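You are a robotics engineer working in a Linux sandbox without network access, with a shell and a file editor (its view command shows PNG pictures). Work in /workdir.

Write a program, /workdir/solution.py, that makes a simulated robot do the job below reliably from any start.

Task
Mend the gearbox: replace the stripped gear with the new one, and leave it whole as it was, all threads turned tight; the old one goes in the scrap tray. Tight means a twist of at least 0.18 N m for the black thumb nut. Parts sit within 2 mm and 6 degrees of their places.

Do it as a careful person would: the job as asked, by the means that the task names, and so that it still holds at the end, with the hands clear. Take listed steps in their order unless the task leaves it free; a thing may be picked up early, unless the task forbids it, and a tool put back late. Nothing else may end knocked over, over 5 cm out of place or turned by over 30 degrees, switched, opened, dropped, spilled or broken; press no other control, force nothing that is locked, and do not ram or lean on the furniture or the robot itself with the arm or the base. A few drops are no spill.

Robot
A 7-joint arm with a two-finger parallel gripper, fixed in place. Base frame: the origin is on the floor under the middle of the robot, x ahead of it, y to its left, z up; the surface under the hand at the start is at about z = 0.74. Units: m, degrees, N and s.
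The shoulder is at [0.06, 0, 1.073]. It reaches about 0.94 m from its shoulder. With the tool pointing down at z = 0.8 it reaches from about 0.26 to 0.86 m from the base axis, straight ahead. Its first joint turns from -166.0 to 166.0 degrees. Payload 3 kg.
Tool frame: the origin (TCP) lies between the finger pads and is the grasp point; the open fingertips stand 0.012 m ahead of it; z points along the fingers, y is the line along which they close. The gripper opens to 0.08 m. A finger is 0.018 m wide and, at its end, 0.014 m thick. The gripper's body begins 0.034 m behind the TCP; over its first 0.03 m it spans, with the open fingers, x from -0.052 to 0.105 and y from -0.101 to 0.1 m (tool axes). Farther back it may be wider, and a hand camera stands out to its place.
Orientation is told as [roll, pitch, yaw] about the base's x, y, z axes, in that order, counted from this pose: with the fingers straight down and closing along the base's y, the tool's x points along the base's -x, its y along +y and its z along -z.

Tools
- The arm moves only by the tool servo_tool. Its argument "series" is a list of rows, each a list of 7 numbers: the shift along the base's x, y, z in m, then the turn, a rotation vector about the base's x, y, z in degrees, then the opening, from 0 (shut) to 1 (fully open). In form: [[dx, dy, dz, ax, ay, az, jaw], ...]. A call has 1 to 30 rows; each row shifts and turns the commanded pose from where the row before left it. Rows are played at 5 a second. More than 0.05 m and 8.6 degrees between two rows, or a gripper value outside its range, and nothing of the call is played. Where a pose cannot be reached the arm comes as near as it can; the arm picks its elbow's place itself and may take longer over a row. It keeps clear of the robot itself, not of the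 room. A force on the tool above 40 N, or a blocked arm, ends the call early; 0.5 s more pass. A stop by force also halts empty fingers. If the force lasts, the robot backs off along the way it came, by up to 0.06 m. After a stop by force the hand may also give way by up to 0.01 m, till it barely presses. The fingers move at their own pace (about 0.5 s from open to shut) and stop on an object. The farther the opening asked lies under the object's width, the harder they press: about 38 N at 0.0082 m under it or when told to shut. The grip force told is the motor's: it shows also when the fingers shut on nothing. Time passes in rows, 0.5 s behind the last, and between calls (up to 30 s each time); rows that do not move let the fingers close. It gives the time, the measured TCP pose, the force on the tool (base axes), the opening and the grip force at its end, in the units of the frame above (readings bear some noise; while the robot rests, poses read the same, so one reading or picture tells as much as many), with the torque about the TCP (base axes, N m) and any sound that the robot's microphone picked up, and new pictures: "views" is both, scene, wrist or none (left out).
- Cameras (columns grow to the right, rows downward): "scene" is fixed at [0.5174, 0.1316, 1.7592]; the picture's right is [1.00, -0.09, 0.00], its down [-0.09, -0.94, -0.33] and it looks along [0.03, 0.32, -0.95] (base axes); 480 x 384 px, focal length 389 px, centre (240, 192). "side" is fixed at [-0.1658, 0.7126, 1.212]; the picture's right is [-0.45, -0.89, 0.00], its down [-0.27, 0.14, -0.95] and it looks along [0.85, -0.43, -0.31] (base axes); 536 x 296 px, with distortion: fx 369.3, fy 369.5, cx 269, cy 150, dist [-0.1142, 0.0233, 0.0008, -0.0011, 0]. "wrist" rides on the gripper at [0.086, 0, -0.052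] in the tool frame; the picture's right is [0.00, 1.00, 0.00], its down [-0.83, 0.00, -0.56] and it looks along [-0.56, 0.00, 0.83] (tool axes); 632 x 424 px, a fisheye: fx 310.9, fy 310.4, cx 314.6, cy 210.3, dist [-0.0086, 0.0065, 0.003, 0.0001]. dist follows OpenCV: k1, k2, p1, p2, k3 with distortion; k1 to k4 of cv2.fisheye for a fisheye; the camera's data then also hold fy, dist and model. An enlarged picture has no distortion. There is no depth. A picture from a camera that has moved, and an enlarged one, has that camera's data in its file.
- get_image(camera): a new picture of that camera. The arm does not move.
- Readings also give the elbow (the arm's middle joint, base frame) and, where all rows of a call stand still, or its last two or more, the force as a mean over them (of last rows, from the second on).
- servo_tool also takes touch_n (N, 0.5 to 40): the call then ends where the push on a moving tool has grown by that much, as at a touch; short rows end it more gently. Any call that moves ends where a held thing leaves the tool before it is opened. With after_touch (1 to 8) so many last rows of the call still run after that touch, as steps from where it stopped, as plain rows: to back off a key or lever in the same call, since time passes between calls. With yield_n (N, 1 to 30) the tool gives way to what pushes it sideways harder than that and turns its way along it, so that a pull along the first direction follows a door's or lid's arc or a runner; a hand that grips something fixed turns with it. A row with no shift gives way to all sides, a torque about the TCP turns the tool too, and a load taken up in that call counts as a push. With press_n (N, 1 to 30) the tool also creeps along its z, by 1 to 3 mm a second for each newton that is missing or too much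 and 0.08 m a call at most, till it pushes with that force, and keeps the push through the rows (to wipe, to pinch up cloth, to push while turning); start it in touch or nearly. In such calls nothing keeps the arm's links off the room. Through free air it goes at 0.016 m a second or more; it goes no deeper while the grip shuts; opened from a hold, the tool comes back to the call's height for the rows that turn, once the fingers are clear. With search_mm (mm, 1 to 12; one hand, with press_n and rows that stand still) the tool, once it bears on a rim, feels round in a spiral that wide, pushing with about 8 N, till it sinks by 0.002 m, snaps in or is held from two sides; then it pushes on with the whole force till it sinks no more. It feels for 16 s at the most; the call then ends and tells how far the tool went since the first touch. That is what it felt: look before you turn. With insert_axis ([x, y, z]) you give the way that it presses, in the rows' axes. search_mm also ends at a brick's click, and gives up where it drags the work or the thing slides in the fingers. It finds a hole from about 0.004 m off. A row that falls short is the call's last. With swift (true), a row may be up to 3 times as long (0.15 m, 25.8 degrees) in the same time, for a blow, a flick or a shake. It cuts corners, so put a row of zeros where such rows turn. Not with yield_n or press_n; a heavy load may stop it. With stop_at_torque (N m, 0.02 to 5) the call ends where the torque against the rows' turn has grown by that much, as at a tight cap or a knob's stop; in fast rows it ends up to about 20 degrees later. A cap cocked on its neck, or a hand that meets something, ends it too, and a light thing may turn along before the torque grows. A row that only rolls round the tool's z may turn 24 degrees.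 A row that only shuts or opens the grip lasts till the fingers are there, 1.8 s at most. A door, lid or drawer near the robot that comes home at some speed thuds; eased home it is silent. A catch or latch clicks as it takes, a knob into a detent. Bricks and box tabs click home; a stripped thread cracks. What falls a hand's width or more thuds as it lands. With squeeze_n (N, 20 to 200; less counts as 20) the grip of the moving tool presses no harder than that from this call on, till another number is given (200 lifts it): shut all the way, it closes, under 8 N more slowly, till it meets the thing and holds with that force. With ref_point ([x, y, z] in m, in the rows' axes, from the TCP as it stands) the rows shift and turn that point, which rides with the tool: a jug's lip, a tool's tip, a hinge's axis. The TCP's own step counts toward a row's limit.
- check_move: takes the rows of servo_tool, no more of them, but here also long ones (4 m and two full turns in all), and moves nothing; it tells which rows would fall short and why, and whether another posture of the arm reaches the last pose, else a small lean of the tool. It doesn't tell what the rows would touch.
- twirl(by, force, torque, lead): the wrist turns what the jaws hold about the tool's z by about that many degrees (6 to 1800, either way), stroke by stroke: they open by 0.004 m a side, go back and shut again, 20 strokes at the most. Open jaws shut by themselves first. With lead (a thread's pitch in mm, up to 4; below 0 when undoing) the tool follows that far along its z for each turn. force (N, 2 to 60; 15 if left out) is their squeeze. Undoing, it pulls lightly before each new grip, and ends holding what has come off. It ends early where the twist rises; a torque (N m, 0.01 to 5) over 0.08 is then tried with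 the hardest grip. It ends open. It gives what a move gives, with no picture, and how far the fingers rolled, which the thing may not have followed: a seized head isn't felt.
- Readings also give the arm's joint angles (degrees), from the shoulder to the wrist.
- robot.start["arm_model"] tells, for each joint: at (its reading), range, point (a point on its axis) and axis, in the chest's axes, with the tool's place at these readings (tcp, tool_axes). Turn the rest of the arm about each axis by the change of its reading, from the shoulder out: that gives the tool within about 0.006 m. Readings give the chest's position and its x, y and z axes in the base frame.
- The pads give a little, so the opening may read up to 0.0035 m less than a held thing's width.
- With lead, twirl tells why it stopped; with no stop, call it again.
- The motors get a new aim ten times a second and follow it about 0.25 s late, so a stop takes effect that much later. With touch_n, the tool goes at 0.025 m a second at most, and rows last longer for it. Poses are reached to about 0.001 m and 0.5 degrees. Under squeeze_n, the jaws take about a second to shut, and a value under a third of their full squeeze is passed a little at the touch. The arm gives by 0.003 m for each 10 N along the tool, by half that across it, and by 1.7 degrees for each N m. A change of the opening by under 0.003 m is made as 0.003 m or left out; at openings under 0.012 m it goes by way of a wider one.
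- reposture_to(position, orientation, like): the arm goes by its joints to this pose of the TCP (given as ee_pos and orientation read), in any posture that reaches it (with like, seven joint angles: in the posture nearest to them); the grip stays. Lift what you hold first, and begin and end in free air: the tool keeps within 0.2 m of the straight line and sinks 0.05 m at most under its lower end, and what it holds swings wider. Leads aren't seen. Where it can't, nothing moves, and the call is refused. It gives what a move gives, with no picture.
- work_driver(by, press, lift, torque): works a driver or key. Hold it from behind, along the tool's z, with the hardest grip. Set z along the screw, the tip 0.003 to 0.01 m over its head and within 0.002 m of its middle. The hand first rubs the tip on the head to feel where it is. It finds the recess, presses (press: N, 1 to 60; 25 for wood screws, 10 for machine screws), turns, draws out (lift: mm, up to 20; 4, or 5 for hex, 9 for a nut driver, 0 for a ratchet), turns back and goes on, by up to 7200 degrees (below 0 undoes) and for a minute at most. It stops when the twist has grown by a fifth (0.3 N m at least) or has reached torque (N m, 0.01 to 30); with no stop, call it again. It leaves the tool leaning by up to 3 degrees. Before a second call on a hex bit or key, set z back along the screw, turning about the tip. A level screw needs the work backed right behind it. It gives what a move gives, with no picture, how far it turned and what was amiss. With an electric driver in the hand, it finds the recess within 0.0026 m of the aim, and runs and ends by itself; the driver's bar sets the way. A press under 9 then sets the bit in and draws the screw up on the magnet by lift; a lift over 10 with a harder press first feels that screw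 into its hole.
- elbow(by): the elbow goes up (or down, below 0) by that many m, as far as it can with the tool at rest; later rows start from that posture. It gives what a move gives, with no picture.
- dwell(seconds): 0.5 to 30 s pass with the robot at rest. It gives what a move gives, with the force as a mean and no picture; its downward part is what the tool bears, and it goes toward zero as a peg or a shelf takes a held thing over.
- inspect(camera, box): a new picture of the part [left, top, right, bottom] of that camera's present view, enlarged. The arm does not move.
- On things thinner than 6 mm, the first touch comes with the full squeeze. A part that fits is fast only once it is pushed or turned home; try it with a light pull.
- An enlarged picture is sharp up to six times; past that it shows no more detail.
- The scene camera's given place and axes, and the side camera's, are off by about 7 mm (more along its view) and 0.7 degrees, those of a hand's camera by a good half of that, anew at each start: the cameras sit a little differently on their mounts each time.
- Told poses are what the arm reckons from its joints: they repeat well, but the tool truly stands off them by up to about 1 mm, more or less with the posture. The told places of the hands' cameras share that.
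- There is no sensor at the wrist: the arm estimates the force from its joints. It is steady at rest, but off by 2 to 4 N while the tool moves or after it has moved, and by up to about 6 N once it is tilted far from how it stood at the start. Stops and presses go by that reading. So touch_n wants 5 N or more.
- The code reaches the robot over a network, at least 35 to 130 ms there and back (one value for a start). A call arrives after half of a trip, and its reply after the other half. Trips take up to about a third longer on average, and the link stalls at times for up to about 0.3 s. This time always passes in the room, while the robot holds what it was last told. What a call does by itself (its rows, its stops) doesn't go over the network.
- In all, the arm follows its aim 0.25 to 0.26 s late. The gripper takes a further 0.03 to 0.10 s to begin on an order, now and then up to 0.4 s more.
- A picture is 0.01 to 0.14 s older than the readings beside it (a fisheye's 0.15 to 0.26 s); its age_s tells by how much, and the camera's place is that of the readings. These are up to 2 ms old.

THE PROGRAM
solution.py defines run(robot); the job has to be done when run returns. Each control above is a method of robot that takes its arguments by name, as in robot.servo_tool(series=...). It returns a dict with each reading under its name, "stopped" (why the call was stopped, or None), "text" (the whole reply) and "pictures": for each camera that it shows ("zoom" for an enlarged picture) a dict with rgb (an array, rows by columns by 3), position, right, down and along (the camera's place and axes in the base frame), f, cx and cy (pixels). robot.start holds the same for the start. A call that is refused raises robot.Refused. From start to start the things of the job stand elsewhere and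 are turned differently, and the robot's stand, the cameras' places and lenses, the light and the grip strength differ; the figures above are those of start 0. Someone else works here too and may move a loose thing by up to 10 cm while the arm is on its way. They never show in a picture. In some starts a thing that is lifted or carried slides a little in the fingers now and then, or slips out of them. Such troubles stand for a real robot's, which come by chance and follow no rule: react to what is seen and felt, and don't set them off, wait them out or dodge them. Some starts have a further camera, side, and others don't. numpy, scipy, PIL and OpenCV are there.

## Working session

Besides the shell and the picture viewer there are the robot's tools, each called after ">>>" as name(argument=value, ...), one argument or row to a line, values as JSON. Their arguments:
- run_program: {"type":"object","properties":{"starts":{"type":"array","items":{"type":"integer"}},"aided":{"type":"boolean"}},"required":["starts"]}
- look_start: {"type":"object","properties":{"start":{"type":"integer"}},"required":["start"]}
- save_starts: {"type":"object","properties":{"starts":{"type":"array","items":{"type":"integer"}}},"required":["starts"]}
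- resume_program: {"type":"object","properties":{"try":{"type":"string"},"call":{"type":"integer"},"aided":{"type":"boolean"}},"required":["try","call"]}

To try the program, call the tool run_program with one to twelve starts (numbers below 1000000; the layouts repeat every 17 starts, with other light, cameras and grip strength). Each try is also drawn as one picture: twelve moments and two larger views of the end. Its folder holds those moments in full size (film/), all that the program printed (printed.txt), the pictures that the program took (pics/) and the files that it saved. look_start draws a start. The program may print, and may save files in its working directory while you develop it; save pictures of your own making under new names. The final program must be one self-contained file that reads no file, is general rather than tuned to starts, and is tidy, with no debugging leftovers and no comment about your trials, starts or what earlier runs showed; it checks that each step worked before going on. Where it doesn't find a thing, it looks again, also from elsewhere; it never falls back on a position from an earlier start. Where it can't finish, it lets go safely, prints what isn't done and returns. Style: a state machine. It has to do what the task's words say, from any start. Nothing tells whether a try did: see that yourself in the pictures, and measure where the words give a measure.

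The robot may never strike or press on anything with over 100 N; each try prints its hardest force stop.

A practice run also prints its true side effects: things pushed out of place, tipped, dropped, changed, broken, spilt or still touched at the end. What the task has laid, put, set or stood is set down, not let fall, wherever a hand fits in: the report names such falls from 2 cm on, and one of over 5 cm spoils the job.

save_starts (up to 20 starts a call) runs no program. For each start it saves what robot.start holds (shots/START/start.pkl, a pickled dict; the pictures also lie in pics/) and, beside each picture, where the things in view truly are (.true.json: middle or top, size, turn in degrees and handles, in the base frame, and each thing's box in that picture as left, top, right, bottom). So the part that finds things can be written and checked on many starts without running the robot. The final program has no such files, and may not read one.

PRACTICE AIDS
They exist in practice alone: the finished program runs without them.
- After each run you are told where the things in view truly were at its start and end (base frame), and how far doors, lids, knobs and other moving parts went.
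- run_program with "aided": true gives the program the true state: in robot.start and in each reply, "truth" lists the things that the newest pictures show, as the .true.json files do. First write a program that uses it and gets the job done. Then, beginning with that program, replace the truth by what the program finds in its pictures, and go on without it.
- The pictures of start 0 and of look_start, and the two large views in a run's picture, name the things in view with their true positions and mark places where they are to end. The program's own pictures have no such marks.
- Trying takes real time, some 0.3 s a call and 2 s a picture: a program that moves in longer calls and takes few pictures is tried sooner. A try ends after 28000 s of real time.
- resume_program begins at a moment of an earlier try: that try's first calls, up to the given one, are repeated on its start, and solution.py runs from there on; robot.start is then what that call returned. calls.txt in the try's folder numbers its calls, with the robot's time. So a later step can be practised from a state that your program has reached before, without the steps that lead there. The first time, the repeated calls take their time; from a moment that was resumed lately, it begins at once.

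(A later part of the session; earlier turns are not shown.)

View /workdir/tmp/m.png

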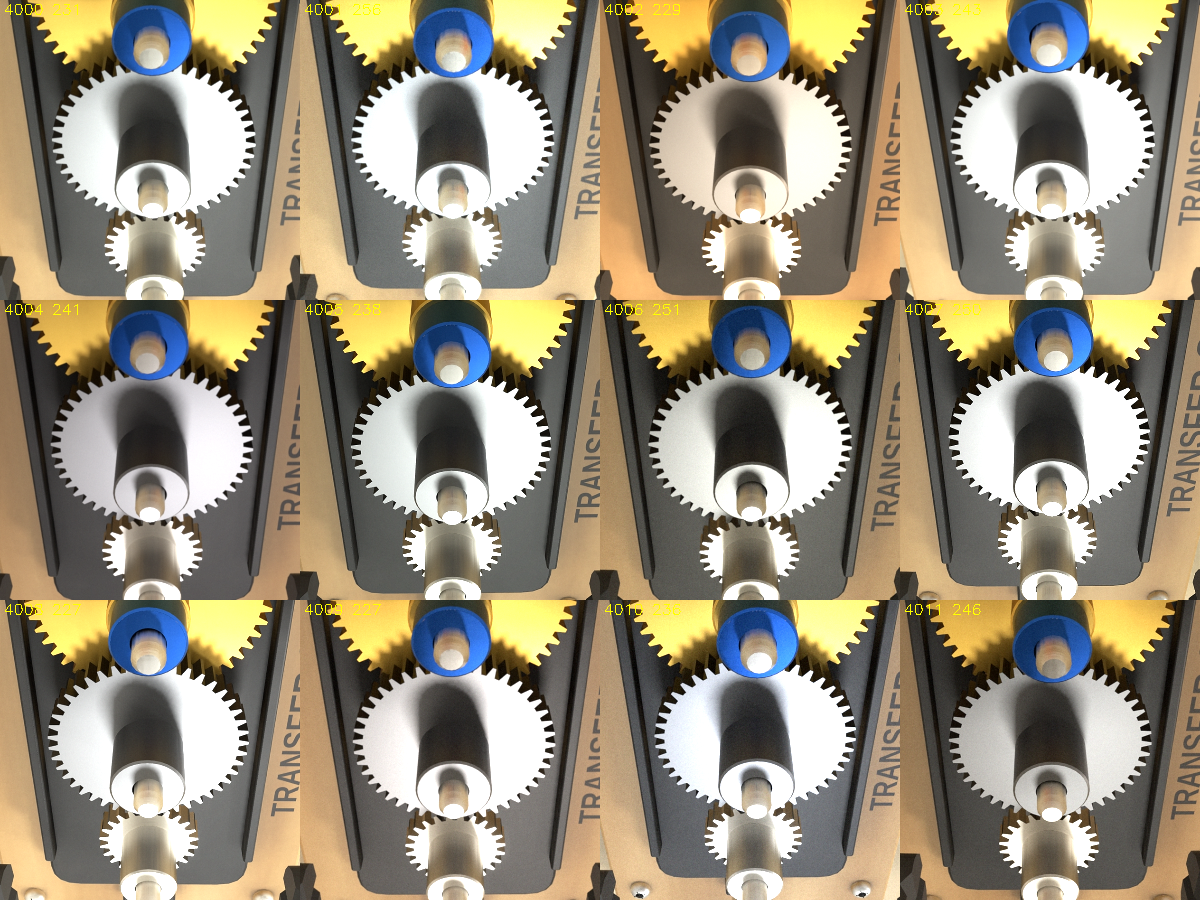

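View /workdir/tmp/m2.png

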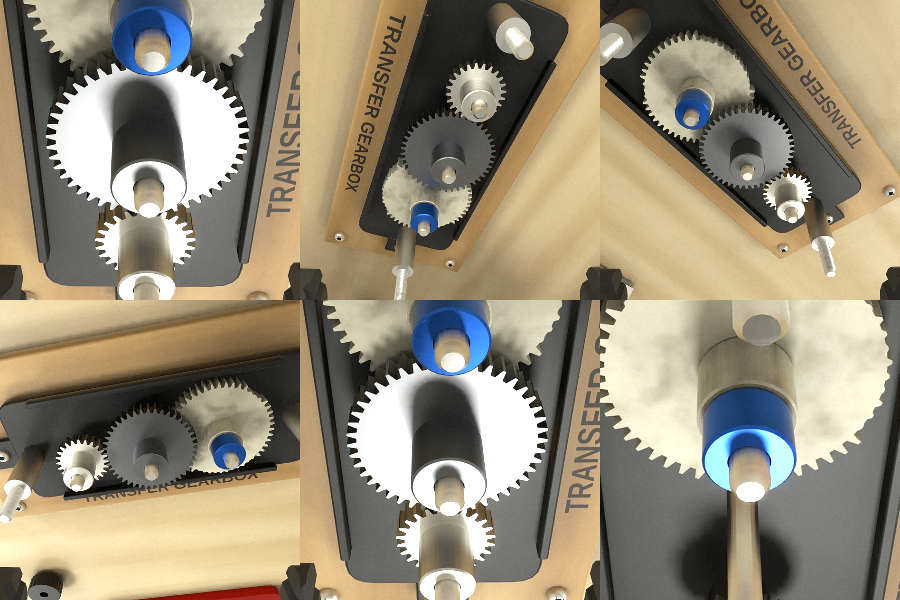

